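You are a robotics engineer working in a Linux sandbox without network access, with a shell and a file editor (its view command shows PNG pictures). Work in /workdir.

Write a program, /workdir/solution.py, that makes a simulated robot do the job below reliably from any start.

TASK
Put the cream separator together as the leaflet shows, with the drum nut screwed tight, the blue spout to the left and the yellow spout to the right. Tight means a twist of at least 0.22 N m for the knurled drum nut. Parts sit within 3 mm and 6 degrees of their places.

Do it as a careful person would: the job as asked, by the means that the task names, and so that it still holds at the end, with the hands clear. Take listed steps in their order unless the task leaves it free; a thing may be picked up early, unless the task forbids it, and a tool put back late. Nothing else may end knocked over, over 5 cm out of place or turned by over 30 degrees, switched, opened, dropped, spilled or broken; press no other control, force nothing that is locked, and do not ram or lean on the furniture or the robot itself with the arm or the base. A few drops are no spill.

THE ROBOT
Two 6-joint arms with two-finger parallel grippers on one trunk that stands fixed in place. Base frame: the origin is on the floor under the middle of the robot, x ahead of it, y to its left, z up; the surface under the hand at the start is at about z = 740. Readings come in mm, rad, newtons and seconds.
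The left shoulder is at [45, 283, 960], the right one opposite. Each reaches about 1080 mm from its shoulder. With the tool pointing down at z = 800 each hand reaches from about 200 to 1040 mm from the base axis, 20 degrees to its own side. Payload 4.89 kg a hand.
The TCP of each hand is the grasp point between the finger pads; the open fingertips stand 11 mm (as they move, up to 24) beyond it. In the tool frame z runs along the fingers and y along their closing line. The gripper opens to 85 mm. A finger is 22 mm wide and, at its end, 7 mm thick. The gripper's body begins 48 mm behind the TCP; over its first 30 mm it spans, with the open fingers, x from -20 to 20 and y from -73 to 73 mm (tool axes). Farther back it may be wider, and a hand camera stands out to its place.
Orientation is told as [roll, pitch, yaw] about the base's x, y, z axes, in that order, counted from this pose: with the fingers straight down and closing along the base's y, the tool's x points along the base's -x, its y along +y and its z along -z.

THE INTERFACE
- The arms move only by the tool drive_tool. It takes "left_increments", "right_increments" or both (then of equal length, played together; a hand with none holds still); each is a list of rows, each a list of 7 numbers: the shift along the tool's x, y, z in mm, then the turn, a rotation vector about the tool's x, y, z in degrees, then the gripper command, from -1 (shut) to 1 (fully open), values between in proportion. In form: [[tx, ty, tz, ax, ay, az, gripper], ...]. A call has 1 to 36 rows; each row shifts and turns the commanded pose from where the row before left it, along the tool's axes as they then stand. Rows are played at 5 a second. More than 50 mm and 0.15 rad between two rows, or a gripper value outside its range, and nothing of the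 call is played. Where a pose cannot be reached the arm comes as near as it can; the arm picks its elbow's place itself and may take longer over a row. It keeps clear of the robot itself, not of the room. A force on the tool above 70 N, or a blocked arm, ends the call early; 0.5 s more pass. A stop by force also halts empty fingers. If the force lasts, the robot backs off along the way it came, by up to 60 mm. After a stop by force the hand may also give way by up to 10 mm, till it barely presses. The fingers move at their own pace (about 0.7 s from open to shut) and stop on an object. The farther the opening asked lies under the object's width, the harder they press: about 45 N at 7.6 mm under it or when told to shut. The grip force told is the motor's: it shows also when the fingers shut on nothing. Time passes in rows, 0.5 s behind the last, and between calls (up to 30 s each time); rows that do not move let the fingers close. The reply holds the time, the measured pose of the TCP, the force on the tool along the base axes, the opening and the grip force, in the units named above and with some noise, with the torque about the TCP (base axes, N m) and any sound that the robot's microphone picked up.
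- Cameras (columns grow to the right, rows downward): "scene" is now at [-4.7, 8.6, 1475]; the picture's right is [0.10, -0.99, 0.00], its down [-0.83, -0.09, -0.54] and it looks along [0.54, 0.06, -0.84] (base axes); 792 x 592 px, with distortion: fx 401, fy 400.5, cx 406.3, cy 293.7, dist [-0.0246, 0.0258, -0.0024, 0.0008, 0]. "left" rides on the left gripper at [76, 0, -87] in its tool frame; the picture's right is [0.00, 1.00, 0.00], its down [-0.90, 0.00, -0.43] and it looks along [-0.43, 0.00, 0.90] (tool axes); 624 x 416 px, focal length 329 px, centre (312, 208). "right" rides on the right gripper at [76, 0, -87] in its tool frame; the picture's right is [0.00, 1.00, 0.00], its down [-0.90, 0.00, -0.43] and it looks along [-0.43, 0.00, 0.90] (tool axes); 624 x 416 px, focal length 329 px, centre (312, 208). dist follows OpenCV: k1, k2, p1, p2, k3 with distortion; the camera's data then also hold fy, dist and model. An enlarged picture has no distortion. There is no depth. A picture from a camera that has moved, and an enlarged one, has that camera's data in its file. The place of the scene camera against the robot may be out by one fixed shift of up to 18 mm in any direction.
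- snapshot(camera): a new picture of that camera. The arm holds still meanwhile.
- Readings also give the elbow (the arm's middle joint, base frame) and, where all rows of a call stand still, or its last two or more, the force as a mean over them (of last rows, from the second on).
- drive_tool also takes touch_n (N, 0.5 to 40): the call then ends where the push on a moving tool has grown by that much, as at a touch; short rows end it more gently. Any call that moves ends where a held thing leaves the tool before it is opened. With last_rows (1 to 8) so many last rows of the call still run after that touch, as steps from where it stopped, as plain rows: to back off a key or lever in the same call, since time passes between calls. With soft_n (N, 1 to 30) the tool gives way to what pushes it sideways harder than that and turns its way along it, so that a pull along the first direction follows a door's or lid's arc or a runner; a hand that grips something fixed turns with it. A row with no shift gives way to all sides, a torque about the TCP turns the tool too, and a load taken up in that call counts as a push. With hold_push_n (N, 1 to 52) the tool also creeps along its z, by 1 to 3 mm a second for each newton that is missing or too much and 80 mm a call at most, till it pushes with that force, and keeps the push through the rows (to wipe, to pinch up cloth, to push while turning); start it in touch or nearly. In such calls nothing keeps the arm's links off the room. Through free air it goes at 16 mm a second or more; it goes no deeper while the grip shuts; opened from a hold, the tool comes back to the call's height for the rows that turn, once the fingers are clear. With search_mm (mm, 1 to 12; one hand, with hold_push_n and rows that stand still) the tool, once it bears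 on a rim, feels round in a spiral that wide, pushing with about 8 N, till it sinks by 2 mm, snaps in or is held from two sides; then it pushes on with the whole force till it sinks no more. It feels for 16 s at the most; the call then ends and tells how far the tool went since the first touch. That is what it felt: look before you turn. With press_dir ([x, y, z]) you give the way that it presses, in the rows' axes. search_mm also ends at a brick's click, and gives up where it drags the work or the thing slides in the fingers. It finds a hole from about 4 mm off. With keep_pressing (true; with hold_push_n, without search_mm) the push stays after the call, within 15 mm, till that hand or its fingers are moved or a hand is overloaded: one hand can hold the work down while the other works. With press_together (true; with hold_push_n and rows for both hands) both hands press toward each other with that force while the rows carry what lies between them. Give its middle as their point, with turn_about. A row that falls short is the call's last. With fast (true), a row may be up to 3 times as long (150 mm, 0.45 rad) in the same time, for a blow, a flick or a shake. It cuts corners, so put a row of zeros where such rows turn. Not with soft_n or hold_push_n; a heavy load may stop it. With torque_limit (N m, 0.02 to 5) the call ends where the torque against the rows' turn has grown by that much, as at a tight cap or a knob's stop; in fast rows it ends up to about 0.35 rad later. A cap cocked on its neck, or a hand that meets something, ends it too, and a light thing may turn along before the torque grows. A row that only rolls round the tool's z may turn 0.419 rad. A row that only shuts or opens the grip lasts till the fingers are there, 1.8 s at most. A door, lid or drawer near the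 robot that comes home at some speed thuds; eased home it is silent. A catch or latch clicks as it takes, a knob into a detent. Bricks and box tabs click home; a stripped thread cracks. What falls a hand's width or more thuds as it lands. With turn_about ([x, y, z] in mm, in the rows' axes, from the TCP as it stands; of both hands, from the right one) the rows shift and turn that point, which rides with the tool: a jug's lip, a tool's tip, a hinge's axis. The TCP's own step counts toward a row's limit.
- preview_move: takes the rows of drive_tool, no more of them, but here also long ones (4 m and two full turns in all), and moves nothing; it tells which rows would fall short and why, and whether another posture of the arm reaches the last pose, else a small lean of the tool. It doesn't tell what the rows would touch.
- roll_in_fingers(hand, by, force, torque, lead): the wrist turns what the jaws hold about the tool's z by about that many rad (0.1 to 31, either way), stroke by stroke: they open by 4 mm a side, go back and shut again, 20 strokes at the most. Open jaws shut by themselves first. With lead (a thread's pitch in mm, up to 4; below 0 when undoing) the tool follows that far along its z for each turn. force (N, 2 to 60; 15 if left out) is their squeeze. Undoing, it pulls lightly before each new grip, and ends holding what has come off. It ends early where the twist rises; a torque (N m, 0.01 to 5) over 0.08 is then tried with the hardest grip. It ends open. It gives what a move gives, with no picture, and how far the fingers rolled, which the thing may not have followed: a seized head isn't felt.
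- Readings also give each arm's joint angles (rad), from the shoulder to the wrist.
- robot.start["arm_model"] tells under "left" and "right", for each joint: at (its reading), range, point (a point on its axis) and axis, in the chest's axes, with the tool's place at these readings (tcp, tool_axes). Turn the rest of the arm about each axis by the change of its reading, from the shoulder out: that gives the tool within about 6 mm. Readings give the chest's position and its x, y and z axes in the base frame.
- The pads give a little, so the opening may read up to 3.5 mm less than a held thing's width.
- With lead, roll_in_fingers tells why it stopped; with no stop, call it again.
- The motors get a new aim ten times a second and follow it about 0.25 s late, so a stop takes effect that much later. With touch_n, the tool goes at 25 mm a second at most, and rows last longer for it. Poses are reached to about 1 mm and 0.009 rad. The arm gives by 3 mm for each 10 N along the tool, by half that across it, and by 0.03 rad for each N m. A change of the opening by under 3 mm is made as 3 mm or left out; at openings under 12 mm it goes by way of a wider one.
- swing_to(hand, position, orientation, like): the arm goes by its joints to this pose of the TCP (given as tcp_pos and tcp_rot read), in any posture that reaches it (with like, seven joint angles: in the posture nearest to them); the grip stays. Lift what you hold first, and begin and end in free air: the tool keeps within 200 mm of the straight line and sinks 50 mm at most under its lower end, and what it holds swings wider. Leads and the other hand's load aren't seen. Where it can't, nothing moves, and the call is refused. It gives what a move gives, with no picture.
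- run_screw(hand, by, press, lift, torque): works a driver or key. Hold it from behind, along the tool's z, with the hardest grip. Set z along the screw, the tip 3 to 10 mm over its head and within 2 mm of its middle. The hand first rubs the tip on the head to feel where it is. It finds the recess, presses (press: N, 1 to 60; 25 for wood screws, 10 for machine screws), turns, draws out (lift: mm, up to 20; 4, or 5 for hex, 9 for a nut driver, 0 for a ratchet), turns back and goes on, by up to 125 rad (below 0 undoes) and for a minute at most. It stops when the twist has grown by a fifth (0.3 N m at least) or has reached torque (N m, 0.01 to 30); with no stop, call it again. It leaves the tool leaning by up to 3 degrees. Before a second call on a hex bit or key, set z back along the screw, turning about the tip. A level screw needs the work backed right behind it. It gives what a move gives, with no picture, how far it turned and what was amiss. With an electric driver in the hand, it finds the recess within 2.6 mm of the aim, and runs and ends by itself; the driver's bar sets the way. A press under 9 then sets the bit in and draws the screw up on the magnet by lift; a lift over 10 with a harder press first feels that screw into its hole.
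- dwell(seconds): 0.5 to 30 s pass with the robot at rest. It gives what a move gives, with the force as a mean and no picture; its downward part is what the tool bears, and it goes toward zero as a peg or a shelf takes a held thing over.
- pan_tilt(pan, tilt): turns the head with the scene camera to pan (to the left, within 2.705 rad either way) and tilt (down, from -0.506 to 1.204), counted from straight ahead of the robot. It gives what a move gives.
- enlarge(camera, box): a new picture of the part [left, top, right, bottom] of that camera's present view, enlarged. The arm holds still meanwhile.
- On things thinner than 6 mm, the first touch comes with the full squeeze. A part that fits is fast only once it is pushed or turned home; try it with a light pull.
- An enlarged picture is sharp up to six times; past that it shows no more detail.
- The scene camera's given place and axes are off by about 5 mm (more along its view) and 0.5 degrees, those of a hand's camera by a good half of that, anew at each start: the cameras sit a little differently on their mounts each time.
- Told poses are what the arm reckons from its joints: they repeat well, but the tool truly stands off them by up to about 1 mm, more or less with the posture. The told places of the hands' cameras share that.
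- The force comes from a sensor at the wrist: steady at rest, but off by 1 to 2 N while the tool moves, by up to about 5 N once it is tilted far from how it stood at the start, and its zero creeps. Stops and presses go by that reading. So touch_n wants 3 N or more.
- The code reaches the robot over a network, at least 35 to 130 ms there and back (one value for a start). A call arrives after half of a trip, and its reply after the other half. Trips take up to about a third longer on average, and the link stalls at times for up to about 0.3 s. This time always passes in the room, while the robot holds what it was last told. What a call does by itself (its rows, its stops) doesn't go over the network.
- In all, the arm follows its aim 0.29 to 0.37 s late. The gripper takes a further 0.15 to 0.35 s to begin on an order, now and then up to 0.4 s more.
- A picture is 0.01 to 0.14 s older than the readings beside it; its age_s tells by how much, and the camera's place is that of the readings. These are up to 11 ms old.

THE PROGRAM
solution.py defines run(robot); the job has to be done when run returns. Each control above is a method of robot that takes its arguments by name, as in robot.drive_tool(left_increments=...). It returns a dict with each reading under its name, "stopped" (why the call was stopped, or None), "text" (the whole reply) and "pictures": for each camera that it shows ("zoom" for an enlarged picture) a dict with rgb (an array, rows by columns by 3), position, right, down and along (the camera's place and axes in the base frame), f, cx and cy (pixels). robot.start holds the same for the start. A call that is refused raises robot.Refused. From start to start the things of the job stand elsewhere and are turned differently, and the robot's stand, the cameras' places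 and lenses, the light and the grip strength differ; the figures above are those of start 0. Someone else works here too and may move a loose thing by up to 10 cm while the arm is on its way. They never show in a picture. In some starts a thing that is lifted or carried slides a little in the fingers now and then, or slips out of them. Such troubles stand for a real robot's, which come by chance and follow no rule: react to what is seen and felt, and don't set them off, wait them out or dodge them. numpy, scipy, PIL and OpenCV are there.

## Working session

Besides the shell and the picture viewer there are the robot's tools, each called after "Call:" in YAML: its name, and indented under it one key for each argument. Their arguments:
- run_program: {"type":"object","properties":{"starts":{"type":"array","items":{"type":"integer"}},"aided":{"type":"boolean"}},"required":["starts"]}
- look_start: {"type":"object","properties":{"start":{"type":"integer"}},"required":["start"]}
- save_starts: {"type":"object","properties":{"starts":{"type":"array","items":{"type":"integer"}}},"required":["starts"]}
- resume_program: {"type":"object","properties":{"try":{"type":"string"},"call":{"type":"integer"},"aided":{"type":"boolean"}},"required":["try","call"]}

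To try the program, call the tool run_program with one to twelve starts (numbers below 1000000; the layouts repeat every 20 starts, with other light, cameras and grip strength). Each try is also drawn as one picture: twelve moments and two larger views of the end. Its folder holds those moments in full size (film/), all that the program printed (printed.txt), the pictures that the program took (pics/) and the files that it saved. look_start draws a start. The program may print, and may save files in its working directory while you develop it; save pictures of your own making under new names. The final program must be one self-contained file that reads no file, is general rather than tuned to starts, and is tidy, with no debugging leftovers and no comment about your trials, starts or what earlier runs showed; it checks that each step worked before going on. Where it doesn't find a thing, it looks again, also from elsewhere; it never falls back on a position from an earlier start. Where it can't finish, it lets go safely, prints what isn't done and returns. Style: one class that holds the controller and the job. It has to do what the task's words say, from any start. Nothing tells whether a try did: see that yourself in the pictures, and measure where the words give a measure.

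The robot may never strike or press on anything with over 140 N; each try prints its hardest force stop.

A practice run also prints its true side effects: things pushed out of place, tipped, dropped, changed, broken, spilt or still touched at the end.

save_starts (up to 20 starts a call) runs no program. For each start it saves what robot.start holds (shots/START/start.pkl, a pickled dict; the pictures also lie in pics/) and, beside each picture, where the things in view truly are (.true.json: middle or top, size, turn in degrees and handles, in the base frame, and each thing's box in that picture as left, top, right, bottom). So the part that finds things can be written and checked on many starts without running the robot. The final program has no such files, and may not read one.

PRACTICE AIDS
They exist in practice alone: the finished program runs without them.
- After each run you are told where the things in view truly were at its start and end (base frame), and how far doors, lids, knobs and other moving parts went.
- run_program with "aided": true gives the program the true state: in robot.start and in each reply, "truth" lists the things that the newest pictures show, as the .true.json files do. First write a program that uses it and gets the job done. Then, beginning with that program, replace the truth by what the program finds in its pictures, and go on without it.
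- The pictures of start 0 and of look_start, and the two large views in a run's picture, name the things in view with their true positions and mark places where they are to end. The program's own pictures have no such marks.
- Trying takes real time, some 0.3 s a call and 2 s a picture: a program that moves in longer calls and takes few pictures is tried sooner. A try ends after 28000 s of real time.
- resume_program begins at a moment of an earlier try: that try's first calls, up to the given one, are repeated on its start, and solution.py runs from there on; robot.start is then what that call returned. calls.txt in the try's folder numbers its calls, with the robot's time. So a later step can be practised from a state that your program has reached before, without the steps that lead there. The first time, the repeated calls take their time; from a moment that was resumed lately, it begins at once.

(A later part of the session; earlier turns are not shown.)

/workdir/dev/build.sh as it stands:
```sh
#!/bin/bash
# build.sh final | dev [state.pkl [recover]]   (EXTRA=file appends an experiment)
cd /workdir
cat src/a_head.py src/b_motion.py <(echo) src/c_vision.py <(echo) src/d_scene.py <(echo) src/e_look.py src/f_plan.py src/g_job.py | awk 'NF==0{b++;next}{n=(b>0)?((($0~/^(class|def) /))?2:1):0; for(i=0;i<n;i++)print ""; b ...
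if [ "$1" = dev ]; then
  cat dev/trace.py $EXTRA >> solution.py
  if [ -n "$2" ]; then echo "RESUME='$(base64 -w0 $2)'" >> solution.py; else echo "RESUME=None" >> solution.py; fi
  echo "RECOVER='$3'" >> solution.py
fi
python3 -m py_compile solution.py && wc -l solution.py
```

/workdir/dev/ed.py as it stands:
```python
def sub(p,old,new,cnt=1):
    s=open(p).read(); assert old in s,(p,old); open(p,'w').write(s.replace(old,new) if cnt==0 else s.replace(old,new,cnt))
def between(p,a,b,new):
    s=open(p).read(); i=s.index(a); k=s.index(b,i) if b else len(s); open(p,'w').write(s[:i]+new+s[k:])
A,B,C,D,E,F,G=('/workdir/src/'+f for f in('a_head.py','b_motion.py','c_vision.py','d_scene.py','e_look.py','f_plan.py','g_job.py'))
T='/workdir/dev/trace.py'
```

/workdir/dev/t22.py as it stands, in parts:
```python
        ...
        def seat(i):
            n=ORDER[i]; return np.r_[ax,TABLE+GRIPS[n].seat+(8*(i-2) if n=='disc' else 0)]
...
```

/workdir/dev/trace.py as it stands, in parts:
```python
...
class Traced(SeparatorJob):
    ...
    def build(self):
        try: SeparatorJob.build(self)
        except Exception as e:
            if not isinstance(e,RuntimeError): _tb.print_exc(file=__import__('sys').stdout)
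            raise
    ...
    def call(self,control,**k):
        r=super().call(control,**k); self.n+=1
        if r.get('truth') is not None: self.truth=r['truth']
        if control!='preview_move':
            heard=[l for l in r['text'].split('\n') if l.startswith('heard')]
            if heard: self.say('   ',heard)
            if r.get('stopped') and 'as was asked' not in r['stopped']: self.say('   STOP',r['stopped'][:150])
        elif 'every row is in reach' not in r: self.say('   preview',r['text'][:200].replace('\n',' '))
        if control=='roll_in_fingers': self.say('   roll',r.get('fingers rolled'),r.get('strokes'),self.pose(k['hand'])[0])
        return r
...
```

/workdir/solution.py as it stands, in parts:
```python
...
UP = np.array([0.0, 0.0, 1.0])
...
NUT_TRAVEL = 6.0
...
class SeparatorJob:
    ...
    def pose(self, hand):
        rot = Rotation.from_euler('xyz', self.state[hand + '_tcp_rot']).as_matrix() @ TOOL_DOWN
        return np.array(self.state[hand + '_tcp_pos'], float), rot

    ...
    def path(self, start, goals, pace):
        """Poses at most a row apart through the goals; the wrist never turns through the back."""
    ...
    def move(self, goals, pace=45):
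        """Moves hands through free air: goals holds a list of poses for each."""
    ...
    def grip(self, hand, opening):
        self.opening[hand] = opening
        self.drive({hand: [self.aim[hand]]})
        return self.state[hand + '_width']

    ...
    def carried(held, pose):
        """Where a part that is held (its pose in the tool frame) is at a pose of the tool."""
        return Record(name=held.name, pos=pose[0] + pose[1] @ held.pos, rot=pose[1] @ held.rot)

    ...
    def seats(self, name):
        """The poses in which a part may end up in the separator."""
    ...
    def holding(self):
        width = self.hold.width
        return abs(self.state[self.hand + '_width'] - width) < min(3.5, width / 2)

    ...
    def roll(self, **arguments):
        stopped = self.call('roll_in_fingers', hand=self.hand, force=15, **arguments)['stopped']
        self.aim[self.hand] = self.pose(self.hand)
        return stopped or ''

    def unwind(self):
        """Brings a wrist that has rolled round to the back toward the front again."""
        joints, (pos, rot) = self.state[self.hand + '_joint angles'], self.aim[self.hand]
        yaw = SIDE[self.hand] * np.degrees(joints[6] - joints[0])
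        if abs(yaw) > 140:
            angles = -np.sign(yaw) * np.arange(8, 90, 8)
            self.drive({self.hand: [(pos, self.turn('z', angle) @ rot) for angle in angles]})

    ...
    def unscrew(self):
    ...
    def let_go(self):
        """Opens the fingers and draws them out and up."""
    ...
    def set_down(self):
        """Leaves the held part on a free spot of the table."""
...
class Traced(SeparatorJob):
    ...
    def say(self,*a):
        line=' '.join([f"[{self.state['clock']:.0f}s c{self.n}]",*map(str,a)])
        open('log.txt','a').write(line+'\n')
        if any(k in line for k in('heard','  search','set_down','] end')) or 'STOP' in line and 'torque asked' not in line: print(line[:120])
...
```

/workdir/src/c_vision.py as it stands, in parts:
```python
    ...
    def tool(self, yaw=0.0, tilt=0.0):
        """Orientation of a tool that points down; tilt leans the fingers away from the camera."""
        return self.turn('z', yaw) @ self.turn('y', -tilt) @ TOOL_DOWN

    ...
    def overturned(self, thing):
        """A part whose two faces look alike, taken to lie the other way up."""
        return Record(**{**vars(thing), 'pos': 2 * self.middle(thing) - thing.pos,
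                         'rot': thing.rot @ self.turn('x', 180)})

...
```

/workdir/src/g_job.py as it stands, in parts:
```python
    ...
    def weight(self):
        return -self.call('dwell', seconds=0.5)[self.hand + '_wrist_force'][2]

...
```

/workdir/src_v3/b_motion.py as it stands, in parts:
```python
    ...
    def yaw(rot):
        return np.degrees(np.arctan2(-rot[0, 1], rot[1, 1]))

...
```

```bash
cd /workdir; python3 - <<'E'
import sys; sys.path.insert(0,'dev')
from ed import *
between(G,"    def unscrew(self):","    def let_go(self):",'''    def unscrew(self):
        """Turns the nut up to the top of its thread, and tries if it lifts without the drum."""
        hand, self.tight = self.hand, False
        rise = NUT_TRAVEL - self.over_seat()
        self.roll(by=-22.0)
        self.unwind()
        pos, rot = self.aim[hand][0] + max(rise, 0) * UP, self.aim[hand][1]
        self.move({hand: [(pos, rot)]})
        tare = self.weight()
        self.grip(hand, 0)
        self.move({hand: [(pos + 5 * UP, rot)]})
        if self.weight() > tare + 2.5 or not self.holding():
            self.move({hand: [(pos, rot)]})
            self.let_go()
            raise RuntimeError('the nut does not come off')

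''')
between(G,"    def tighten(self):","        for _ in range(4):",'''    def over_seat(self):
        """How high the held part is over its seat."""
        part = self.carried(self.load, self.pose(self.hand))
        return part.pos[2] - self.seats(part.name)[0].pos[2]

    def tighten(self):
        """Screws the nut down until it resists with the torque asked."""
        if self.holding() and self.over_seat() < NUT_TRAVEL / 2:
            # Upside down, the nut slides over the thread. It is turned over on the table.
            pos, rot = self.aim[self.hand]
            self.move({self.hand: [(pos + 35 * UP, rot)]}, 15)
            self.set_down()
            self.loose[-1] = self.overturned(self.loose[-1])
            raise RuntimeError('the nut is upside down')
''')
E
cat > dev/x_nut.py <<'E'
TIME_ALLOWED=1000
def _install(self,name,_plain=Traced.install):
    if name=='nut' and not getattr(self,'faked',0):
        self.faked=1; self.loose=[self.overturned(t) if t.name=='nut' else t for t in self.loose]
    if name=='blue spout' and self.faked==1:
        self.faked=2; nut=self.stack.pop(); self.loose.append(nut); name='nut'
    if name=='blue spout': raise ValueError('end of experiment')
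    _plain(self,name)
Traced.install=_install
def _weight(self):
    w=SeparatorJob.weight(self); self.say('   weight',w,self.pose(self.hand)[0]); return w
Traced.weight=_weight
E
ls runs/039_start42/state_c024*; EXTRA=dev/x_nut.py dev/build.sh dev runs/039_start42/state_c0249.pkl; grep -n "TIME_ALLOWED" solution.py
```

```text
runs/039_start42/state_c0249.pkl
1857 solution.py
172:TIME_ALLOWED = 3000
975:        if self.state['clock'] > TIME_ALLOWED:
1844:TIME_ALLOWED=1000
```

Call:
resume_program:
  try: "039_start42"
  call: 249
  aided: true

```text
start 42: the program ran to its end; ended at 1012 s after 191 calls; force stops 1, the hardest at 95 N; side effects: none; picture: runs/040_start42/film.png
truly, at the start (base frame, mm): separator motor middle [557.0, 90.0, 792.0], turned 177.0 degrees; drum base middle [340.0, -84.0, 799.0], turned -91.0 degrees; rubber seal middle [301.0, 125.0, 759.0], turned -92.0 degrees; cone disc middle [451.0, -63.0, 753.0], turned -83.0 degrees; cone disc middle [447.0, -149.0, 753.0], turned -78.0 degrees; cone disc middle [452.0, -239.0, 753.0], turned -84.0 degrees; cone disc middle [561.0, -52.0, 753.0], turned -90.0 degrees; cone disc middle [597.0, -136.0, 753.0], turned -89.0 degrees; cone disc middle [549.0, -226.0, 753.0], turned -91.0 degrees; parting disc middle [588.0, -325.0, 755.0], turned -100.0 degrees; drum hood middle [421.0, -418.0, 786.0], turned -78.0 degrees; skim milk spout middle [329.0, 410.0, 777.0], turned 94.0 degrees; cream spout middle [321.0, -247.0, 763.0], turned -88.0 degrees; float chamber middle [538.0, 306.0, 771.0], turned -107.0 degrees; float middle [397.0, 156.0, 752.0], turned -44.0 degrees; milk bowl middle [520.0, 528.0, 781.0], turned 9.0 degrees
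truly, at the end (base frame, mm): separator motor middle [556.0, 89.0, 792.0], turned -91.0 degrees; drum base middle [481.0, -363.0, 799.0], turned 171.0 degrees; rubber seal middle [481.0, -363.0, 751.0], turned 136.0 degrees; drum hood middle [481.0, -362.0, 800.0], turned 179.0 degrees; skim milk spout middle [329.0, 410.0, 777.0], turned 94.0 degrees; cream spout middle [321.0, -247.0, 763.0], turned -88.0 degrees; float chamber middle [538.0, 306.0, 771.0], turned -107.0 degrees; float middle [397.0, 156.0, 752.0], turned -44.0 degrees; milk bowl middle [520.0, 528.0, 781.0], turned 9.0 degrees; milk stopper middle [305.0, 212.0, 796.0], turned -92.0 degrees; knurled drum nut middle [481.0, -363.0, 858.0], turned -115.0 degrees; drying board middle [303.0, 157.0, 751.0], turned -92.0 degrees
Trouble: the nut does not go onto its seat.
[641s c278]    STOP stopped in row 9 (right hand): the force on the tool passed its limit at 95 N (the readings are from
[641s c278] set_down RAISED RuntimeError('stopped in row 9 (right hand): the force on the tool passed its limit at 95 N 
[814s c364]   set_down  -> None  
Traceback (most recent call last):
  File "solution.py", line 1762, in build
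    try: SeparatorJob.build(self)
         ~~~~~~~~~~~~~~~~~~^^^^^^
  File "solution.py", line 1718, in build
    self.install(self.to_fit()[0])
    ~~~~~~~~~~~~^^^^^^^^^^^^^^^^^^
  File "solution.py", line 1851, in _install
    _plain(self,name)
    ~~~~~~^^^^^^^^^^^
  File "solution.py", line 1817, in method
    try: r=getattr(SeparatorJob,name)(self,*a,**k)
           ~~~~~~~~~~~~~~~~~~~~~~~~~~^^^^^^^^^^^^^
  File "solution.py", line 1687, in install
    self.take(name)
    ~~~~~~~~~^^^^^^
  File "solution.py", line 1817, in method
    try: r=getattr(SeparatorJob,name)(self,*a,**k)
           ~~~~~~~~~~~~~~~~~~~~~~~~~~^^^^^^^^^^^^^
  File "solution.py", line 1407, in take
    if self.pick(thing, way):
       ~~~~~~~~~^^^^^^^^^^^^
  File "solution.py", line 1419, in pick
    self.search(thing)
    ~~~~~~~~~~~^^^^^^^
  File "solution.py", line 1817, in method
    try: r=getattr(SeparatorJob,name)(self,*a,**k)
           ~~~~~~~~~~~~~~~~~~~~~~~~~~^^^^^^^^^^^^^
  File "solution.py", line 1183, in search
    self.take_stock()
    ~~~~~~~~~~~~~~~^^
  File "solution.py", line 1817, in method
    try: r=getattr(SeparatorJob,name)(self,*a,**k)
           ~~~~~~~~~~~~~~~~~~~~~~~~~~^^^^^^^^^^^^^
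  File "solution.py", line 1097, in take_stock
    views = views or self.survey(shift)
                     ~~~~~~~~~~~^^^^^^^
  File "solution.py", line 1817, in method
    try: r=getattr(SeparatorJob,name)(self,*a,**k)
           ~~~~~~~~~~~~~~~~~~~~~~~~~~^^^^^^^^^^^^^
  File "solution.py", line 1031, in survey
    views += [self.look(hand) for hand in SIDE]
              ~~~~~~~~~^^^^^^
  File "solution.py", line 976, in look
    raise TimeoutError('the search for a way on takes too long')
TimeoutError: the search for a way on takes too long
Stopped: the search for a way on takes too long. Not fitted: hood, nut, blue spout, yellow spout, chamber, float, bowl, stopper.
[1012s c440] end
```

```bash
cd /workdir; head -32 runs/040_start42/log.txt | cut -c1-220; sed -n 1,40p runs/040_start42/calls.txt | tail -34 | cut -c1-200
```

```text
[538s c249] ===== install nut
[538s c250]   plan_seating [<nut [556.1  88.  920. ] h-0.0 l0.2 m0.86>] -> <way yaw2 lean0 hold t0 w37.4 usual out0> right 
[540s c252]   locate  -> <nut [556.2  87.9 919.8] h0.0 l0.1 m0.85>  v070_locate_nut 
[545s c254]   feel free at [556.1  87.6 944.6] vs goal [-0.1 -0.3 -0.1] F[-0.8, 0.1, 0.4] w54.0
[545s c255]   gauge m0.89 d_in_tool [ 0.1 -0.1  0.4] [-0. -0. -0.]  v071_gauge_nut
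[547s c256]   grip [right, 0] -> 37.90  
[613s c257]    roll -15.725 7 [555.7  87.7 949.4]
[618s c260]    weight 6.0 [555.9  87.7 953.4]
[619s c261]   grip [right, 0] -> 37.60  
[621s c263]    weight 5.8 [555.9  87.7 961.1]
[625s c266]   gauge m0.78 d_in_tool [-0.  -0.1  0.6] [ 0. -0. -0.]  v072_gauge_nut
[628s c268]   feel touch at [556.7  87.9 957.9] vs goal [ 0.4  0.  19.4] F[-0.3, 0.2, -4.9] w37.6
[630s c270]   gauge m0.79 d_in_tool [ 0. -0. -0.] [ 0. -0. -0.]  v073_gauge_nut
[633s c272]   feel touch at [556.7  87.6 958. ] vs goal [ 0.4 -0.3 19.6] F[-0.8, 0.5, -4.5] w37.6
[634s c274]   gauge m0.79 d_in_tool [-0.  0. -0.] [ 0. -0. -0.]  v074_gauge_nut
[638s c276]   feel touch at [556.1  88.3 957.8] vs goal [-0.2  0.4 19.4] F[-0.7, 0.3, -4.7] w37.6
[639s c277] install RAISED RuntimeError('the nut does not go onto its seat')
[639s c277] ===== recover nut
[641s c278]    STOP stopped in row 9 (right hand): the force on the tool passed its limit at 95 N (the readings are from after the stop); the commanded pose is now the me
[641s c278] set_down RAISED RuntimeError('stopped in row 9 (right hand): the force on the tool passed its limit at 95 N (the readings are from after the stop); the commanded pose is now the measured one')
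[643s c279]   grip [right, 54] -> 54.00  
[669s c297]   locate  -> <stopper [304.6 212.3 745.7] h0.0 l0.0 m1.35>  v083_locate_stopper 
[669s c297]   verify [<stopper [304.9 213.9 746. ] h0.0 l0.0 m0.88>] -> None  
[673s c299]   inspect [nut, -0.00] -> None  v084_inspect_nut NOTSEATED 
[677s c301]   inspect [nut, 70.00] -> None  v085_inspect_nut NOTSEATED 
[682s c303]   inspect [nut, -70.00] -> None  v086_inspect_nut NOTSEATED 
[699s c313]   recognise [nut, <views>, [ 517.  -183.   749.8]] -> <nut [ 514.7 -188.6  760.8] h76.3 l77.5 m0.67>  v089_examine_nut cpu9.0
[699s c313]   examine [nut, [ 517.  -183.   749.8]] -> True  cpu9.5
[699s c313]   take_stock  -> None blue(332,382)1.34 yell(321,-219)1.33 cham(538,304)1.26 floa(397,157)1.24 bowl(522,528)1.23 stop(305,214)0.88 nut(515,-189)0.67 leaflet [ 682. -393.   48.] table [ 205.  920. -550.  745.]
[712s c315]   inspect [hood, 45.00] -> None  v090_inspect_hood NOTSEATED 
[716s c317]   inspect [hood, 115.00] -> None  v091_inspect_hood NOTSEATED 
[722s c319]   inspect [hood, -25.00] -> None  v092_inspect_hood NOTSEATED 
7 6.6 s snapshot
8 8.8 s drive_tool
9 8.9 s snapshot
10 9.1 s snapshot
11 11.3 s drive_tool
12 11.4 s snapshot
13 11.6 s snapshot
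14 14.9 s drive_tool
15 14.9 s preview_move
16 19.2 s drive_tool
17 19.3 s enlarge
18 19.5 s preview_move
19 23.8 s drive_tool
20 23.9 s enlarge
21 24.3 s preview_move
22 28.6 s drive_tool
23 28.6 s enlarge
24 28.8 s preview_move
25 32.3 s drive_tool
26 32.4 s enlarge
27 32.6 s preview_move
28 34.5 s drive_tool
29 34.5 s enlarge
30 39.4 s drive_tool
31 39.5 s preview_move
32 43.8 s drive_tool
33 43.8 s enlarge
34 44.0 s preview_move
35 49.3 s drive_tool
36 49.4 s enlarge
37 49.6 s preview_move
38 53.1 s drive_tool
39 53.1 s enlarge
40 53.4 s preview_move
```

```bash
cd /workdir; python3 - <<'E'
import sys; sys.path.insert(0,'dev')
from ed import *
between(G,"    def unscrew(self):","    def let_go(self):",'''    def unscrew(self):
        """Turns the nut to the top of its thread without a pull, and tries whether it is free."""
        hand, self.tight = self.hand, False
        foot, travel = self.aim[hand][0], max(NUT_TRAVEL - self.over_seat(), 0)
        for stroke in range(8):
            pos = foot + min(0.9 * stroke, travel) * UP
            self.grip(hand, self.hold.release)
            self.move({hand: [(pos, self.tool(-80))]})
            tare = self.weight()
            self.grip(hand, 0)
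            self.move({hand: [(pos + 0.9 * UP, self.tool(80))]})
        self.move({hand: [(pos + 6 * UP, self.tool(80))]})
        if self.weight() > tare + 2.5 or not self.holding():
            self.move({hand: [(pos, self.tool(80))]})
            self.let_go()
            raise RuntimeError('the nut does not come off')

''')
sub(T,"""r.get('strokes'),self.pose(k['hand'])[0])""","""r.get('strokes'),self.pose(k['hand'])[0],'yaw',round(self.yaw(self.pose(k['hand'])[1])),np.round(self.state[k['hand']+'_joint angles'],2))""")
E
cat >> dev/x_nut.py <<'E'
def _grip(self,hand,o,_plain=Traced.grip):
    self.say('     before grip F',self.state[hand+'_wrist_force'],'M',self.state[hand+'_moment'],self.pose(hand)[0]); return _plain(self,hand,o)
if __import__('os').path.exists('/'): Traced.grip=_grip
E
sed -i 's/TIME_ALLOWED=1000/TIME_ALLOWED=850/' dev/x_nut.py; EXTRA=dev/x_nut.py dev/build.sh dev runs/039_start42/state_c0249.pkl
```

```text
1861 solution.py
```

Call:
resume_program:
  try: "039_start42"
  call: 249
  aided: true

```text
start 42: the program ran to its end; ended at 779 s after 62 calls; force stops 0; side effects: none; picture: runs/041_start42/film.png
truly, at the start (base frame, mm): separator motor middle [557.0, 90.0, 792.0], turned 177.0 degrees; drum base middle [340.0, -84.0, 799.0], turned -91.0 degrees; rubber seal middle [301.0, 125.0, 759.0], turned -92.0 degrees; cone disc middle [451.0, -63.0, 753.0], turned -83.0 degrees; cone disc middle [447.0, -149.0, 753.0], turned -78.0 degrees; cone disc middle [452.0, -239.0, 753.0], turned -84.0 degrees; cone disc middle [561.0, -52.0, 753.0], turned -90.0 degrees; cone disc middle [597.0, -136.0, 753.0], turned -89.0 degrees; cone disc middle [549.0, -226.0, 753.0], turned -91.0 degrees; parting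 disc middle [588.0, -325.0, 755.0], turned -100.0 degrees; drum hood middle [421.0, -418.0, 786.0], turned -78.0 degrees; skim milk spout middle [329.0, 410.0, 777.0], turned 94.0 degrees; cream spout middle [321.0, -247.0, 763.0], turned -88.0 degrees; float chamber middle [538.0, 306.0, 771.0], turned -107.0 degrees; float middle [397.0, 156.0, 752.0], turned -44.0 degrees; milk bowl middle [520.0, 528.0, 781.0], turned 9.0 degrees
truly, at the end (base frame, mm): separator motor middle [556.0, 88.0, 792.0], turned -91.0 degrees; drum base middle [556.0, 88.0, 873.0], turned -90.0 degrees; rubber seal middle [555.0, 88.0, 825.0], turned -123.0 degrees; drum hood middle [556.0, 87.0, 874.0], turned -77.0 degrees; skim milk spout middle [329.0, 410.0, 777.0], turned 94.0 degrees; cream spout middle [321.0, -247.0, 763.0], turned -88.0 degrees; float chamber middle [538.0, 306.0, 771.0], turned -107.0 degrees; float middle [397.0, 156.0, 752.0], turned -44.0 degrees; milk bowl middle [520.0, 528.0, 781.0], turned 9.0 degrees; milk stopper middle [305.0, 212.0, 796.0], turned -92.0 degrees; knurled drum nut middle [556.0, 88.0, 927.0], turned 1.0 degrees; drying board middle [303.0, 157.0, 751.0], turned -92.0 degrees
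Traceback (most recent call last):
  File "solution.py", line 1763, in build
    try: SeparatorJob.build(self)
         ~~~~~~~~~~~~~~~~~~^^^^^^
  File "solution.py", line 1719, in build
    self.install(self.to_fit()[0])
    ~~~~~~~~~~~~^^^^^^^^^^^^^^^^^^
  File "solution.py", line 1851, in _install
    if name=='blue spout': raise ValueError('end of experiment')
                           ^^^^^^^^^^^^^^^^^^^^^^^^^^^^^^^^^^^^^
ValueError: end of experiment
Stopped: end of experiment. Not fitted: blue spout, yellow spout, chamber, float, bowl, stopper.
[779s c311] end
```

```bash
cd /workdir; cat runs/041_start42/log.txt | cut -c1-200 | grep -v "  grip \["; uptime; nproc
```

```text
[538s c249] ===== install nut
[538s c250]   plan_seating [<nut [556.1  88.  920. ] h-0.0 l0.2 m0.86>] -> <way yaw2 lean0 hold t0 w37.4 usual out0> right 
[540s c252]   locate  -> <nut [556.2  87.8 919.9] h-0.0 l0.3 m0.85> | true-est [-0.2  0.2  0.1] yaw-149.0 tilt0 v070_locate_nut 
[544s c254]   feel free at [556.   87.9 944.8] vs goal [-0.1  0.1 -0.1] F[-0.5, 0.2, 0.1] w54.0
[544s c255]   gauge m0.87 d_in_tool [ 0.  -0.   0.8] [ 0.  0. -0.] | true-est [-0.2  0.2  0.9] yaw-149.0 tilt0 v071_gauge_nut
[544s c255]      before grip F [-0.5, 0.2, 0.1] M [-0.05, -0.07, 0.01] [556.   87.9 944.8]
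[547s c256]      before grip F [-0.6, -0.3, 0.7] M [0.13, 0.02, 0.0] [556.1  87.9 944.8]
[552s c259]    weight -0.4 [556.   87.8 944.6]
[552s c259]      before grip F [-0.9, 0.3, 0.4] M [-0.06, -0.14, 0.01] [556.   87.8 944.6]
[559s c261]      before grip F [-0.3, 0.4, -2.5] M [-0.08, -0.06, 0.01] [555.8  88.1 945.8]
[567s c264]    weight -0.0 [555.8  88.  946.6]
[567s c264]      before grip F [-1.0, 0.2, 0.0] M [-0.06, -0.15, -0.01] [555.8  88.  946.6]
[574s c266]      before grip F [-0.5, 0.4, 1.7] M [-0.18, -0.32, 0.03] [555.6  88.  947.5]
[581s c269]    weight -0.0 [556.1  87.7 946.8]
[581s c269]      before grip F [-0.8, 0.4, 0.0] M [-0.07, -0.14, 0.0] [556.1  87.7 946.8]
[587s c271]      before grip F [-1.2, 0.1, 2.3] M [-0.08, -0.16, -0.04] [555.8  88.1 947.7]
[595s c274]    weight -0.1 [555.9  88.2 946.9]
[595s c274]      before grip F [-0.8, 0.4, 0.1] M [-0.07, -0.13, 0.01] [555.9  88.2 946.9]
[602s c276]      before grip F [-0.7, 0.6, -3.0] M [-0.1, -0.11, 0.01] [555.7  88.  947.7]
[611s c279]    weight 0.1 [555.7  87.8 948.9]
[611s c279]      before grip F [-0.8, 0.8, -0.1] M [-0.12, -0.12, 0.0] [555.7  87.8 948.9]
[617s c281]      before grip F [-1.2, 0.3, 2.6] M [-0.06, -0.15, -0.04] [555.8  88.  949.8]
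[624s c284]    weight 0.3 [556.2  88.3 948.9]
[624s c284]      before grip F [-1.0, 0.4, -0.3] M [-0.07, -0.14, 0.01] [556.2  88.3 948.9]
[632s c286]      before grip F [-0.9, 0.4, -3.2] M [-0.06, -0.16, 0.01] [556.1  87.7 949.8]
[640s c289]    weight -0.2 [556.2  88.1 950.5]
[640s c289]      before grip F [-0.8, 0.6, 0.2] M [-0.08, -0.11, -0.01] [556.2  88.1 950.5]
[647s c291]      before grip F [-0.6, 0.5, -0.5] M [-0.07, -0.12, 0.0] [555.7  87.7 951.3]
[654s c294]    weight -0.3 [555.8  87.7 951.2]
[654s c294]      before grip F [-0.4, 0.7, 0.3] M [-0.11, -0.06, 0.01] [555.8  87.7 951.2]
[663s c298]    weight 1.5 [556.1  87.7 956.2]
[667s c301]   gauge m0.94 d_in_tool [-0.  -0.   1.3] [-0. -0.  0.] | true-est [-0.3  0.1  0.7] yaw12.0 tilt0 v072_gauge_nut
[671s c303]   feel touch at [556.2  87.9 951.5] vs goal [-0.1  0.  12.3] F[-0.6, 0.0, 0.0] w37.6
[702s c304]    roll 9.006 4 [555.9  88.  948.3] yaw -108 [0.6 0.6 0.  1.3 1.9 1.6 2.5]
[745s c305]    roll 9.006 4 [556.4  87.8 946.3] yaw -84 [0.6 0.6 0.  1.4 1.9 1.6 2.1]
[770s c306]    STOP the twist at the wrist rose to the torque asked for
[770s c306]    roll 1.1 3 [556.8  87.9 946.3] yaw 17 [0.6 0.6 0.  1.4 1.9 1.6 0.3]
[770s c306]      before grip F [-1.1, 0.2, 0.0] M [-0.04, -0.18, -0.01] [556.8  87.9 946.3]
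[774s c310]   inspect [nut, 17.42] -> <nut [556.   87.4 919.6] h-0.0 l0.2 m0.86> | true-est [0.1 0.6 0.4] yaw1.0 tilt0 v073_inspect_nut 
[779s c311] end
 17:05:31 up 15:36,  0 users,  load average: 0.00, 0.00, 0.04
2
```

```bash
cd /workdir; sed -i 's/tare + 2.5/tare + 3.3/' src/g_job.py; python3 - <<'E'
s=open('/workdir/dev/x_nut.py').read()
s=s[:s.index('def _grip')].replace('TIME_ALLOWED=850','TIME_ALLOWED=1200').replace("raise ValueError('end of experiment')","raise KeyError('end of experiment')")
open('/workdir/dev/x_nut.py','w').write(s)
t=open('/workdir/dev/trace.py').read()
t=t.replace("if not isinstance(e,RuntimeError): _tb","if not isinstance(e,(RuntimeError,TimeoutError)) and 'end of exp' not in str(e): _tb")
open('/workdir/dev/trace.py','w').write(t)
E
EXTRA=dev/x_nut.py dev/build.sh dev
```

```text
1858 solution.py
```

Call:
run_program:
  starts: [41,43,45,46,47,48]
  aided: true

```text
start 41: the program ran to its end; ended at 992 s after 425 calls; force stops 0; side effects: none; picture: runs/042_start41/film.png
truly, at the start (base frame, mm): separator motor middle [470.0, 100.0, 792.0], turned -90.0 degrees; drum base middle [318.0, -71.0, 799.0], turned 28.0 degrees; rubber seal middle [274.0, 165.0, 759.0], turned -94.0 degrees; cone disc middle [471.0, -67.0, 753.0], turned -161.0 degrees; cone disc middle [611.0, 146.0, 753.0], turned 12.0 degrees; cone disc middle [453.0, -165.0, 753.0], turned -75.0 degrees; cone disc middle [591.0, -80.0, 753.0], turned 178.0 degrees; cone disc middle [603.0, 50.0, 753.0], turned 124.0 degrees; cone disc middle [583.0, -220.0, 753.0], turned -7.0 degrees; parting disc middle [583.0, -372.0, 755.0], turned 113.0 degrees; drum hood middle [438.0, -356.0, 786.0], turned -91.0 degrees; skim milk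 spout middle [418.0, 469.0, 777.0], turned 93.0 degrees; cream spout middle [308.0, -305.0, 763.0], turned -85.0 degrees; float chamber middle [499.0, 293.0, 771.0], turned -89.0 degrees; float middle [389.0, 220.0, 752.0], turned -96.0 degrees; milk bowl middle [725.0, 328.0, 781.0], turned -157.0 degrees
truly, at the end (base frame, mm): separator motor middle [470.0, 100.0, 792.0], turned -90.0 degrees; drum base middle [470.0, 100.0, 873.0], turned 91.0 degrees; rubber seal middle [470.0, 101.0, 825.0], turned -108.0 degrees; drum hood middle [470.0, 101.0, 874.0], turned -91.0 degrees; skim milk spout middle [418.0, 469.0, 777.0], turned 93.0 degrees; cream spout middle [308.0, -305.0, 763.0], turned -85.0 degrees; float chamber middle [499.0, 293.0, 771.0], turned -89.0 degrees; float middle [389.0, 220.0, 752.0], turned -96.0 degrees; milk bowl middle [725.0, 328.0, 781.0], turned -157.0 degrees; milk stopper middle [280.0, 251.0, 796.0], turned -94.0 degrees; knurled drum nut middle [470.0, 100.0, 927.0], turned -7.0 degrees; drying board middle [276.0, 197.0, 751.0], turned -94.0 degrees
[404s c224]   set_down  -> None  
[430s c236]   set_down  -> None  
[465s c253]   set_down  -> None  
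Trouble: the nut is upside down.
[511s c283]   search [<nut [ 476.3 -254.4  753.8] h-15.3 l180.0>] -> None  
[544s c300]   set_down  -> None  
Trouble: the nut is upside down.
[601s c332]   set_down  -> None  
[624s c344]   set_down  -> None  
Stopped: 'end of experiment'. Not fitted: blue spout, yellow spout, chamber, float, bowl, stopper.
[992s c425] end

start 43: the program ran to its end; ended at 980 s after 402 calls; force stops 0; side effects: none; picture: runs/042_start43/film.png
truly, at the start (base frame, mm): separator motor middle [504.0, 102.0, 792.0], turned -179.0 degrees; drum base middle [338.0, -59.0, 799.0], turned 39.0 degrees; rubber seal middle [295.0, 183.0, 759.0], turned -93.0 degrees; cone disc middle [456.0, -74.0, 753.0], turned -110.0 degrees; cone disc middle [461.0, -169.0, 753.0], turned 90.0 degrees; cone disc middle [450.0, -274.0, 753.0], turned -152.0 degrees; cone disc middle [589.0, -28.0, 753.0], turned -90.0 degrees; cone disc middle [545.0, -108.0, 753.0], turned -78.0 degrees; cone disc middle [583.0, -224.0, 753.0], turned -79.0 degrees; parting disc middle [561.0, -416.0, 755.0], turned 109.0 degrees; drum hood middle [392.0, -455.0, 786.0], turned -75.0 degrees; skim milk spout middle [309.0, 440.0, 777.0], turned 96.0 degrees; cream spout middle [321.0, -270.0, 763.0], turned -89.0 degrees; float chamber middle [578.0, 286.0, 771.0], turned -82.0 degrees; float middle [450.0, 282.0, 752.0], turned -1.0 degrees; milk bowl middle [514.0, 525.0, 781.0], turned -161.0 degrees
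truly, at the end (base frame, mm): separator motor middle [504.0, 100.0, 792.0], turned -90.0 degrees; drum base middle [504.0, 100.0, 873.0], turned 90.0 degrees; rubber seal middle [505.0, 100.0, 825.0], turned -76.0 degrees; drum hood middle [504.0, 100.0, 874.0], turned -74.0 degrees; skim milk spout middle [309.0, 440.0, 777.0], turned 96.0 degrees; cream spout middle [321.0, -270.0, 763.0], turned -89.0 degrees; float chamber middle [578.0, 286.0, 771.0], turned -82.0 degrees; float middle [450.0, 282.0, 752.0], turned -1.0 degrees; milk bowl middle [514.0, 525.0, 781.0], turned -161.0 degrees; milk stopper middle [300.0, 270.0, 796.0], turned -93.0 degrees; knurled drum nut middle [504.0, 100.0, 927.0], turned 14.0 degrees; drying board middle [297.0, 215.0, 751.0], turned -93.0 degrees
[124s c74]   search [<base [338.1 -59.5 739.9] h39.5 l0.0 m1.16>] -> None  
[449s c248]   set_down  -> None  
[475s c260]   set_down  -> None  
[511s c277]   set_down  -> None  
Trouble: the nut is upside down.
[566s c309]   set_down  -> None  
[593s c321]   set_down  -> None  
Stopped: 'end of experiment'. Not fitted: blue spout, yellow spout, chamber, float, bowl, stopper.
[980s c402] end

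start 45: the program ran to its end; ended at 953 s after 392 calls; force stops 0; side effects: none; picture: runs/042_start45/film.png
truly, at the start (base frame, mm): separator motor middle [520.0, 150.0, 792.0], turned -90.0 degrees; drum base middle [368.0, -38.0, 799.0], turned -90.0 degrees; rubber seal middle [332.0, 220.0, 759.0], turned -95.0 degrees; cone disc middle [471.0, 5.0, 753.0], turned -85.0 degrees; cone disc middle [550.0, -17.0, 753.0], turned -95.0 degrees; cone disc middle [501.0, -164.0, 753.0], turned -87.0 degrees; cone disc middle [669.0, 109.0, 753.0], turned -98.0 degrees; cone disc middle [664.0, 8.0, 753.0], turned -98.0 degrees; cone disc middle [622.0, -120.0, 753.0], turned -25.0 degrees; parting disc middle [436.0, -373.0, 755.0], turned 139.0 degrees; drum hood middle [607.0, -349.0, 786.0], turned -91.0 degrees; skim milk spout middle [373.0, 514.0, 777.0], turned 82.0 degrees; cream spout middle [383.0, -204.0, 763.0], turned -92.0 degrees; float chamber middle [533.0, 371.0, 771.0], turned -89.0 degrees; float middle [691.0, 214.0, 752.0], turned -46.0 degrees; milk bowl middle [625.0, 568.0, 781.0], turned 91.0 degrees
truly, at the end (base frame, mm): separator motor middle [520.0, 150.0, 792.0], turned -90.0 degrees; drum base middle [520.0, 150.0, 873.0], turned -89.0 degrees; rubber seal middle [519.0, 150.0, 825.0], turned -109.0 degrees; drum hood middle [520.0, 150.0, 874.0], turned -90.0 degrees; skim milk spout middle [373.0, 514.0, 777.0], turned 82.0 degrees; cream spout middle [383.0, -204.0, 763.0], turned -92.0 degrees; float chamber middle [533.0, 371.0, 771.0], turned -89.0 degrees; float middle [691.0, 214.0, 752.0], turned -46.0 degrees; milk bowl middle [625.0, 568.0, 781.0], turned 91.0 degrees; milk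 stopper middle [339.0, 306.0, 796.0], turned -95.0 degrees; knurled drum nut middle [520.0, 150.0, 927.0], turned -9.0 degrees; drying board middle [334.0, 252.0, 751.0], turned -95.0 degrees
[407s c222]   set_down  -> None  
[431s c237]   search [<nut [ 474.6 -280.   758.4] h-44.6 l90.2>] -> None  cpu11.6
[464s c249]   set_down  -> None  
[501s c266]   set_down  -> None  
Trouble: the nut is upside down.
[558s c298]   set_down  -> None  
[581s c310]   set_down  -> None  
Stopped: 'end of experiment'. Not fitted: blue spout, yellow spout, chamber, float, bowl, stopper.
[953s c392] end

start 46: the program ran to its end; ended at 931 s after 381 calls; force stops 0; side effects: none; picture: runs/042_start46/film.png
truly, at the start (base frame, mm): separator motor middle [470.0, 100.0, 792.0], turned -90.0 degrees; drum base middle [355.0, -53.0, 799.0], turned 0.0 degrees; rubber seal middle [278.0, 161.0, 759.0], turned -97.0 degrees; cone disc middle [628.0, 96.0, 753.0], turned 61.0 degrees; cone disc middle [423.0, -158.0, 753.0], turned -145.0 degrees; cone disc middle [538.0, -267.0, 753.0], turned 101.0 degrees; cone disc middle [619.0, -18.0, 753.0], turned 103.0 degrees; cone disc middle [615.0, -115.0, 753.0], turned 109.0 degrees; cone disc middle [494.0, -63.0, 753.0], turned 92.0 degrees; parting disc middle [547.0, -388.0, 755.0], turned 43.0 degrees; drum hood middle [389.0, -464.0, 786.0], turned -17.0 degrees; skim milk spout middle [300.0, 458.0, 777.0], turned 89.0 degrees; cream spout middle [298.0, -222.0, 763.0], turned -90.0 degrees; float chamber middle [545.0, 300.0, 771.0], turned -66.0 degrees; float middle [402.0, 279.0, 752.0], turned -111.0 degrees; milk bowl middle [532.0, 534.0, 781.0], turned -139.0 degrees
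truly, at the end (base frame, mm): separator motor middle [470.0, 100.0, 792.0], turned -90.0 degrees; drum base middle [470.0, 100.0, 873.0], turned 91.0 degrees; rubber seal middle [470.0, 99.0, 825.0], turned -130.0 degrees; drum hood middle [470.0, 99.0, 874.0], turned -17.0 degrees; skim milk spout middle [300.0, 458.0, 777.0], turned 89.0 degrees; cream spout middle [298.0, -222.0, 763.0], turned -90.0 degrees; float chamber middle [545.0, 300.0, 771.0], turned -66.0 degrees; float middle [402.0, 279.0, 752.0], turned -111.0 degrees; milk bowl middle [532.0, 534.0, 781.0], turned -139.0 degrees; milk stopper middle [289.0, 248.0, 796.0], turned -97.0 degrees; knurled drum nut middle [470.0, 100.0, 927.0], turned -34.0 degrees; drying board middle [282.0, 193.0, 751.0], turned -97.0 degrees
[415s c227]   set_down  -> None  
[442s c239]   set_down  -> None  
[478s c256]   set_down  -> None  
Trouble: the nut is upside down.
[536s c288]   set_down  -> None  
[559s c300]   set_down  -> None  
Stopped: 'end of experiment'. Not fitted: blue spout, yellow spout, chamber, float, bowl, stopper.
[931s c381] end

start 47: the program ran to its end; ended at 869 s after 354 calls; force stops 0; side effects: none; picture: runs/042_start47/film.png
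truly, at the start (base frame, mm): separator motor middle [455.0, 76.0, 792.0], turned -100.0 degrees; drum base middle [284.0, -147.0, 799.0], turned -97.0 degrees; rubber seal middle [297.0, 71.0, 759.0], turned -94.0 degrees; cone disc middle [602.0, 21.0, 753.0], turned -152.0 degrees; cone disc middle [427.0, -184.0, 753.0], turned 150.0 degrees; cone disc middle [458.0, -318.0, 753.0], turned -86.0 degrees; cone disc middle [561.0, -91.0, 753.0], turned -87.0 degrees; cone disc middle [543.0, -189.0, 753.0], turned 73.0 degrees; cone disc middle [609.0, -304.0, 753.0], turned -172.0 degrees; parting disc middle [489.0, -483.0, 755.0], turned 43.0 degrees; drum hood middle [416.0, -79.0, 786.0], turned -98.0 degrees; skim milk spout middle [316.0, 403.0, 777.0], turned 92.0 degrees; cream spout middle [324.0, -343.0, 763.0], turned -89.0 degrees; float chamber middle [678.0, 206.0, 771.0], turned -67.0 degrees; float middle [517.0, 241.0, 752.0], turned 20.0 degrees; milk bowl middle [580.0, 540.0, 781.0], turned -35.0 degrees
truly, at the end (base frame, mm): separator motor middle [454.0, 76.0, 792.0], turned -90.0 degrees; drum base middle [454.0, 76.0, 873.0], turned -90.0 degrees; rubber seal middle [454.0, 75.0, 825.0], turned -66.0 degrees; drum hood middle [454.0, 76.0, 874.0], turned -98.0 degrees; skim milk spout middle [316.0, 403.0, 777.0], turned 92.0 degrees; cream spout middle [324.0, -343.0, 763.0], turned -89.0 degrees; float chamber middle [678.0, 206.0, 771.0], turned -67.0 degrees; float middle [517.0, 241.0, 752.0], turned 20.0 degrees; milk bowl middle [580.0, 540.0, 781.0], turned -35.0 degrees; milk stopper middle [303.0, 158.0, 796.0], turned -94.0 degrees; knurled drum nut middle [454.0, 76.0, 927.0], turned -3.0 degrees; leaflet middle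 [771.0, -257.0, 873.0], turned -92.0 degrees
[121s c74]   search [<base [ 284.2 -146.2  740.5] h82.8 l0.0 m1.10>] -> None  
[439s c246]   set_down  -> None  
[458s c261]   search [<nut [ 465.2 -260.5  758.1] h45.7 l89.9>] -> None  cpu8.9
[492s c273]   set_down  -> None  
Stopped: 'end of experiment'. Not fitted: blue spout, yellow spout, chamber, float, bowl, stopper.
[869s c354] end

start 48: the program ran to its end; ended at 901 s after 356 calls; force stops 0; side effects: none; picture: runs/042_start48/film.png
truly, at the start (base frame, mm): separator motor middle [509.0, -9.0, 792.0], turned 88.0 degrees; drum base middle [341.0, -187.0, 799.0], turned 88.0 degrees; rubber seal middle [341.0, 99.0, 759.0], turned -87.0 degrees; cone disc middle [499.0, -161.0, 753.0], turned -68.0 degrees; cone disc middle [694.0, -69.0, 753.0], turned -121.0 degrees; cone disc middle [618.0, -540.0, 753.0], turned 111.0 degrees; cone disc middle [607.0, -136.0, 753.0], turned -86.0 degrees; cone disc middle [511.0, -430.0, 753.0], turned 173.0 degrees; cone disc middle [619.0, -347.0, 753.0], turned -113.0 degrees; parting disc middle [625.0, -225.0, 755.0], turned -66.0 degrees; drum hood middle [471.0, -282.0, 786.0], turned -151.0 degrees; skim milk spout middle [426.0, 377.0, 777.0], turned -67.0 degrees; cream spout middle [377.0, -457.0, 763.0], turned -104.0 degrees; float chamber middle [522.0, 162.0, 771.0], turned -97.0 degrees; float middle [643.0, 214.0, 752.0], turned 0.0 degrees; milk bowl middle [687.0, 368.0, 781.0], turned 90.0 degrees
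truly, at the end (base frame, mm): separator motor middle [502.0, 0.0, 792.0], turned 89.0 degrees; drum base middle [502.0, 1.0, 873.0], turned 90.0 degrees; rubber seal middle [502.0, 1.0, 825.0], turned -83.0 degrees; cone disc middle [502.0, 1.0, 856.0], turned -120.0 degrees; cone disc middle [502.0, 1.0, 848.0], turned -84.0 degrees; parting disc middle [502.0, 0.0, 890.0], turned -67.0 degrees; drum hood middle [502.0, 1.0, 874.0], turned -150.0 degrees; skim milk spout middle [426.0, 377.0, 777.0], turned -67.0 degrees; cream spout middle [377.0, -457.0, 763.0], turned -104.0 degrees; float chamber middle [522.0, 162.0, 771.0], turned -97.0 degrees; float middle [643.0, 214.0, 752.0], turned 0.0 degrees; milk bowl middle [687.0, 368.0, 781.0], turned 90.0 degrees; milk stopper middle [336.0, 185.0, 796.0], turned -87.0 degrees; knurled drum nut middle [502.0, 1.0, 927.0], turned -11.0 degrees; drying board middle [339.0, 130.0, 751.0], turned -87.0 degrees
[466s c248]   set_down  -> None  
[486s c263]   search [<nut [ 456.6 -248.9  758.7] h30.4 l89.7>] -> None  cpu10.3
[521s c275]   set_down  -> None  
Stopped: 'end of experiment'. Not fitted: blue spout, yellow spout, chamber, float, bowl, stopper.
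[901s c356] end
```

```bash
cd /workdir; head -30 runs/042_start48/log.txt | cut -c1-250; for s in 41 45 47 48; do grep -B3 -A3 "search \[<nut" runs/042_start$s/log.txt | cut -c1-200; echo; done
```

```text
[37s c29]   calibrate [<views>, [506.5 -10.  740. ]] -> [[ 1.4  2.5 -0.4  1.5 -2.9  0.8], [508.7  -8.7 740. ], 0.15]  
[62s c45]   calibrate [<views>, [506.5 -10.  740. ]] -> [[ 0.9  1.5 -2.9 -0.8 -1.5  0.3], [508.4  -8.1 740. ], 0.12]  
[62s c45]   find_motor [0] -> <views> <motor [508.6  -8.4 740. ] h88.2 l0.0 m1.25>| true-est [ 0.4 -0.6  0. ] yaw88.0 tilt0{'left': array([508.8,  -8.7]), 'right': array([508.5,  -8.1])} cpu7.2
[82s c48]   locate  -> <disc [ 617.5 -539.6  739.8] h0.0 l0.0 m1.00> | true-est [ 0.5 -0.4 -0.3] yaw111.0 tilt0 v019_locate_disc 
[82s c48]   verify [<disc [ 617.6 -539.8  740. ] h0.0 l0.0 m0.99>] -> None  
[89s c52]   locate  -> <stopper [335.1 185.5 745.8] h0.0 l0.0 m1.23>  v020_locate_stopper 
[89s c52]   verify [<stopper [336.  185.5 746. ] h0.0 l0.0 m0.81>] -> None  
[89s c52]   take_stock  -> None seal(340,97)1.39 hood(471,-283)1.36 blue(414,403)1.36 disc(501,-162)1.30 disc(607,-138)1.29 disc(619,-348)1.28 disc(694,-68)1.26 part(624,-226)1.26 disc(511,-430)1.23 cham(523,161)1.23 bowl(687,366)1.21 base(340,-187)1
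[96s c54]   feel free at [509.3  -9.3 830.4] vs goal [ 0.7 -0.9  0.3] F[0.2, 0.3, 0.5] w73.3
[118s c64]   measure_motor [-90.00] -> None <motor [503.    2.6 740. ] h-174.0 l0.0 m1.25>| true-est [ 0.  -0.6  0. ] yaw6.0 tilt0{'left': array([503. ,   2.6]), 'right': array([502.6,   3.2])} 
[126s c66]   feel free at [502.9   2.2 829.4] vs goal [-0.1 -0.4 -0.7] F[0.3, -0.2, 0.1] w73.3
[141s c75]   measure_motor [-90.00] -> None <motor [501.3   0.1 740. ] h-90.5 l0.0 m1.25>| true-est [ 0.7 -0.1  0. ] yaw89.0 tilt0{'left': array([501.3,   0.1]), 'right': array([501. ,   0.7])} 
[141s c75]   face_motor  -> None <motor [501.3   0.1 740. ] h-90.5 l0.0 m1.25>| true-est [ 0.7 -0.1  0. ] yaw89.0 tilt0{'left': array([501.3,   0.1]), 'right': array([501. ,   0.7])} 
[141s c75] ===== install base
[145s c77]   plan_seating [<base [ 340.1 -187.   740. ] h0.0 l0.0 m1.20>] -> <way yaw-0 lean0 hold t0 w24 usual out0> right 
[149s c79]   locate  -> <base [ 340.6 -186.5  739.8] h88.0 l0.0 m1.12> | true-est [ 0.4 -0.5 -0.3] yaw88.0 tilt0 v027_locate_base 
[154s c81]   feel free at [ 340.8 -187.   848.4] vs goal [ 0.2 -0.5  0.4] F[1.0, 0.1, 0.0] w45.9
[154s c82]   gauge m0.99 d_in_tool [0.2 0.1 1. ] [-0. -0. -0.] | true-est [ 0.6 -0.6  0.7] yaw88.0 tilt0 v028_gauge_base
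[156s c83]   grip [right, 0] -> 24.10  
[161s c86]   gauge m0.91 d_in_tool [0.4 0.2 0.9] [-0.  0.  0.] | true-est [ 1.  -0.9  0.7] yaw90.0 tilt0 v029_gauge_base
[166s c88]   feel touch at [501.9   0.8 922.9] vs goal [0.3 0.5 6.5] F[0.1, 0.7, -2.0] w24.1
[167s c89]   grip [right, 42] -> 42.50  
[171s c92]   inspect [base, 1.49] -> <base [501.7   0.4 814.3] h-89.4 l0.2 m1.09> | true-est [ 0.5 -0.5 -0.8] yaw90.0 tilt0 v030_inspect_base 
[171s c92] ===== install seal
[171s c93]   plan_seating [<seal [340.3  97.1 756. ] h0.0 l0.0 m1.39>] -> <way yaw-0 lean50 hold t-50 w5.5 usual out0> right 
[175s c95]   locate  -> <seal [340.2  99.2 756.2] h0.0 l0.0 m0.93> | true-est [ 0.8 -0.2 -0.2] yaw-87.0 tilt0 v031_locate_seal 
[180s c97]   feel free at [350.9 134.8 780.8] vs goal [-1.  -0.  -0.2] F[-1.1, 0.6, -0.7] w17.0
[180s c98]   gauge m0.99 d_in_tool [0.3 0.3 0.1] [-0. -0.  0.] | true-est [ 1.  -0.5 -0.4] yaw-87.0 tilt0 v032_gauge_seal
[182s c99]   grip [right, 0] -> 5.50  
[187s c102]   gauge m1.02 d_in_tool [-1.6  0.9 -2.3] [ 2.3  1.3 -1.2] | true-est [ 0.6 -1.5 -0.9] yaw-82.0 tilt0 v033_gauge_seal
[500s c276]   locate  -> <nut [ 476.3 -254.4  753.8] h-15.3 l180.0 m0.96>  v077_locate_nut 
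[505s c278]   feel free at [ 481.6 -248.7  764.9] vs goal [-0.2  0.3  0.4] F[2.7, -2.1, 2.8] w54.0
[505s c279]   gauge m0.00 d_in_tool [ 0.4 -0.3  0.1] [-0.  0.  0.]  v078_gauge_nut
[511s c283]   search [<nut [ 476.3 -254.4  753.8] h-15.3 l180.0>] -> None  
[511s c284]   plan_seating [<nut [ 482.8 -190.6  740. ] h0.0 l0.0 m1.07>] -> <way yaw-0 lean0 hold t0 w37.4 usual out0> right 
[515s c286]   locate  -> <nut [ 481.2 -191.1  740. ] h0.0 l0.0 m0.98>  v080_locate_nut 
[519s c288]   feel free at [ 481.  -191.2  765. ] vs goal [-0.2 -0.1  0.1] F[-0.6, -0.1, 0.3] w54.0

[414s c225]   locate  -> None  v062_locate_nut 
[431s c237]   recognise [nut, <views>, [ 469.7 -285.   758.4]] -> <nut [ 479.4 -283.8  758.6] h32.7 l90.3 m0.79>  v066_examine_nut cpu10.7
[431s c237]   examine [nut, [ 469.7 -285.   758.4]] -> True  cpu11.3
[431s c237]   search [<nut [ 474.6 -280.   758.4] h-44.6 l90.2>] -> None  cpu11.6
[431s c237]   plan_seating [<nut [ 479.4 -283.8  758.6] h32.7 l90.3 m0.79>] -> None right 
[431s c238]   plan_shift [<nut [ 479.4 -283.8  758.6] h32.7 l90.3 m0.79>] -> <way yaw48 lean15 hold t-75 w37.4 [-13.8   0.   13.8] out0> right 
[444s c240]   locate  -> <nut [ 478.9 -284.3  760. ] h32.9 l90.3 m0.96>  v067_locate_nut 

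[443s c249]   locate  -> None  v069_locate_nut 
[458s c261]   recognise [nut, <views>, [ 470.1 -265.4  758.1]] -> <nut [ 478.1 -267.4  758.5] h-132.8 l90.0 m0.72>  v073_examine_nut cpu8.1
[458s c261]   examine [nut, [ 470.1 -265.4  758.1]] -> True  cpu8.6
[458s c261]   search [<nut [ 465.2 -260.5  758.1] h45.7 l89.9>] -> None  cpu8.9
[458s c261]   plan_seating [<nut [ 478.1 -267.4  758.5] h-132.8 l90.0 m0.72>] -> None right 
[458s c262]   plan_shift [<nut [ 478.1 -267.4  758.5] h-132.8 l90.0 m0.72>] -> <way yaw-42 lean15 hold t-75 w37.4 [-13.8   0.   13.8] out0> right 
[472s c264]   locate  -> <nut [ 477.8 -266.8  760. ] h-128.1 l90.0 m0.85>  v074_locate_nut 

[469s c251]   locate  -> None  v069_locate_nut 
[486s c263]   recognise [nut, <views>, [ 460.1 -255.   758.8]] -> <nut [ 488.  -245.5  758.6] h-75.2 l90.2 m0.91>  v073_examine_nut cpu9.4
[486s c263]   examine [nut, [ 460.1 -255.   758.8]] -> True  cpu10.0
[486s c263]   search [<nut [ 456.6 -248.9  758.7] h30.4 l89.7>] -> None  cpu10.3
[486s c263]   plan_seating [<nut [ 488.  -245.5  758.6] h-75.2 l90.2 m0.91>] -> None right 
[486s c264]   plan_shift [<nut [ 488.  -245.5  758.6] h-75.2 l90.2 m0.91>] -> <way yaw-59 lean15 hold t-75 w37.4 [-13.8   0.   13.8] out0> right 
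[501s c266]   locate  -> <nut [ 488.  -245.1  759.5] h-80.6 l90.2 m0.89>  v074_locate_nut 
```

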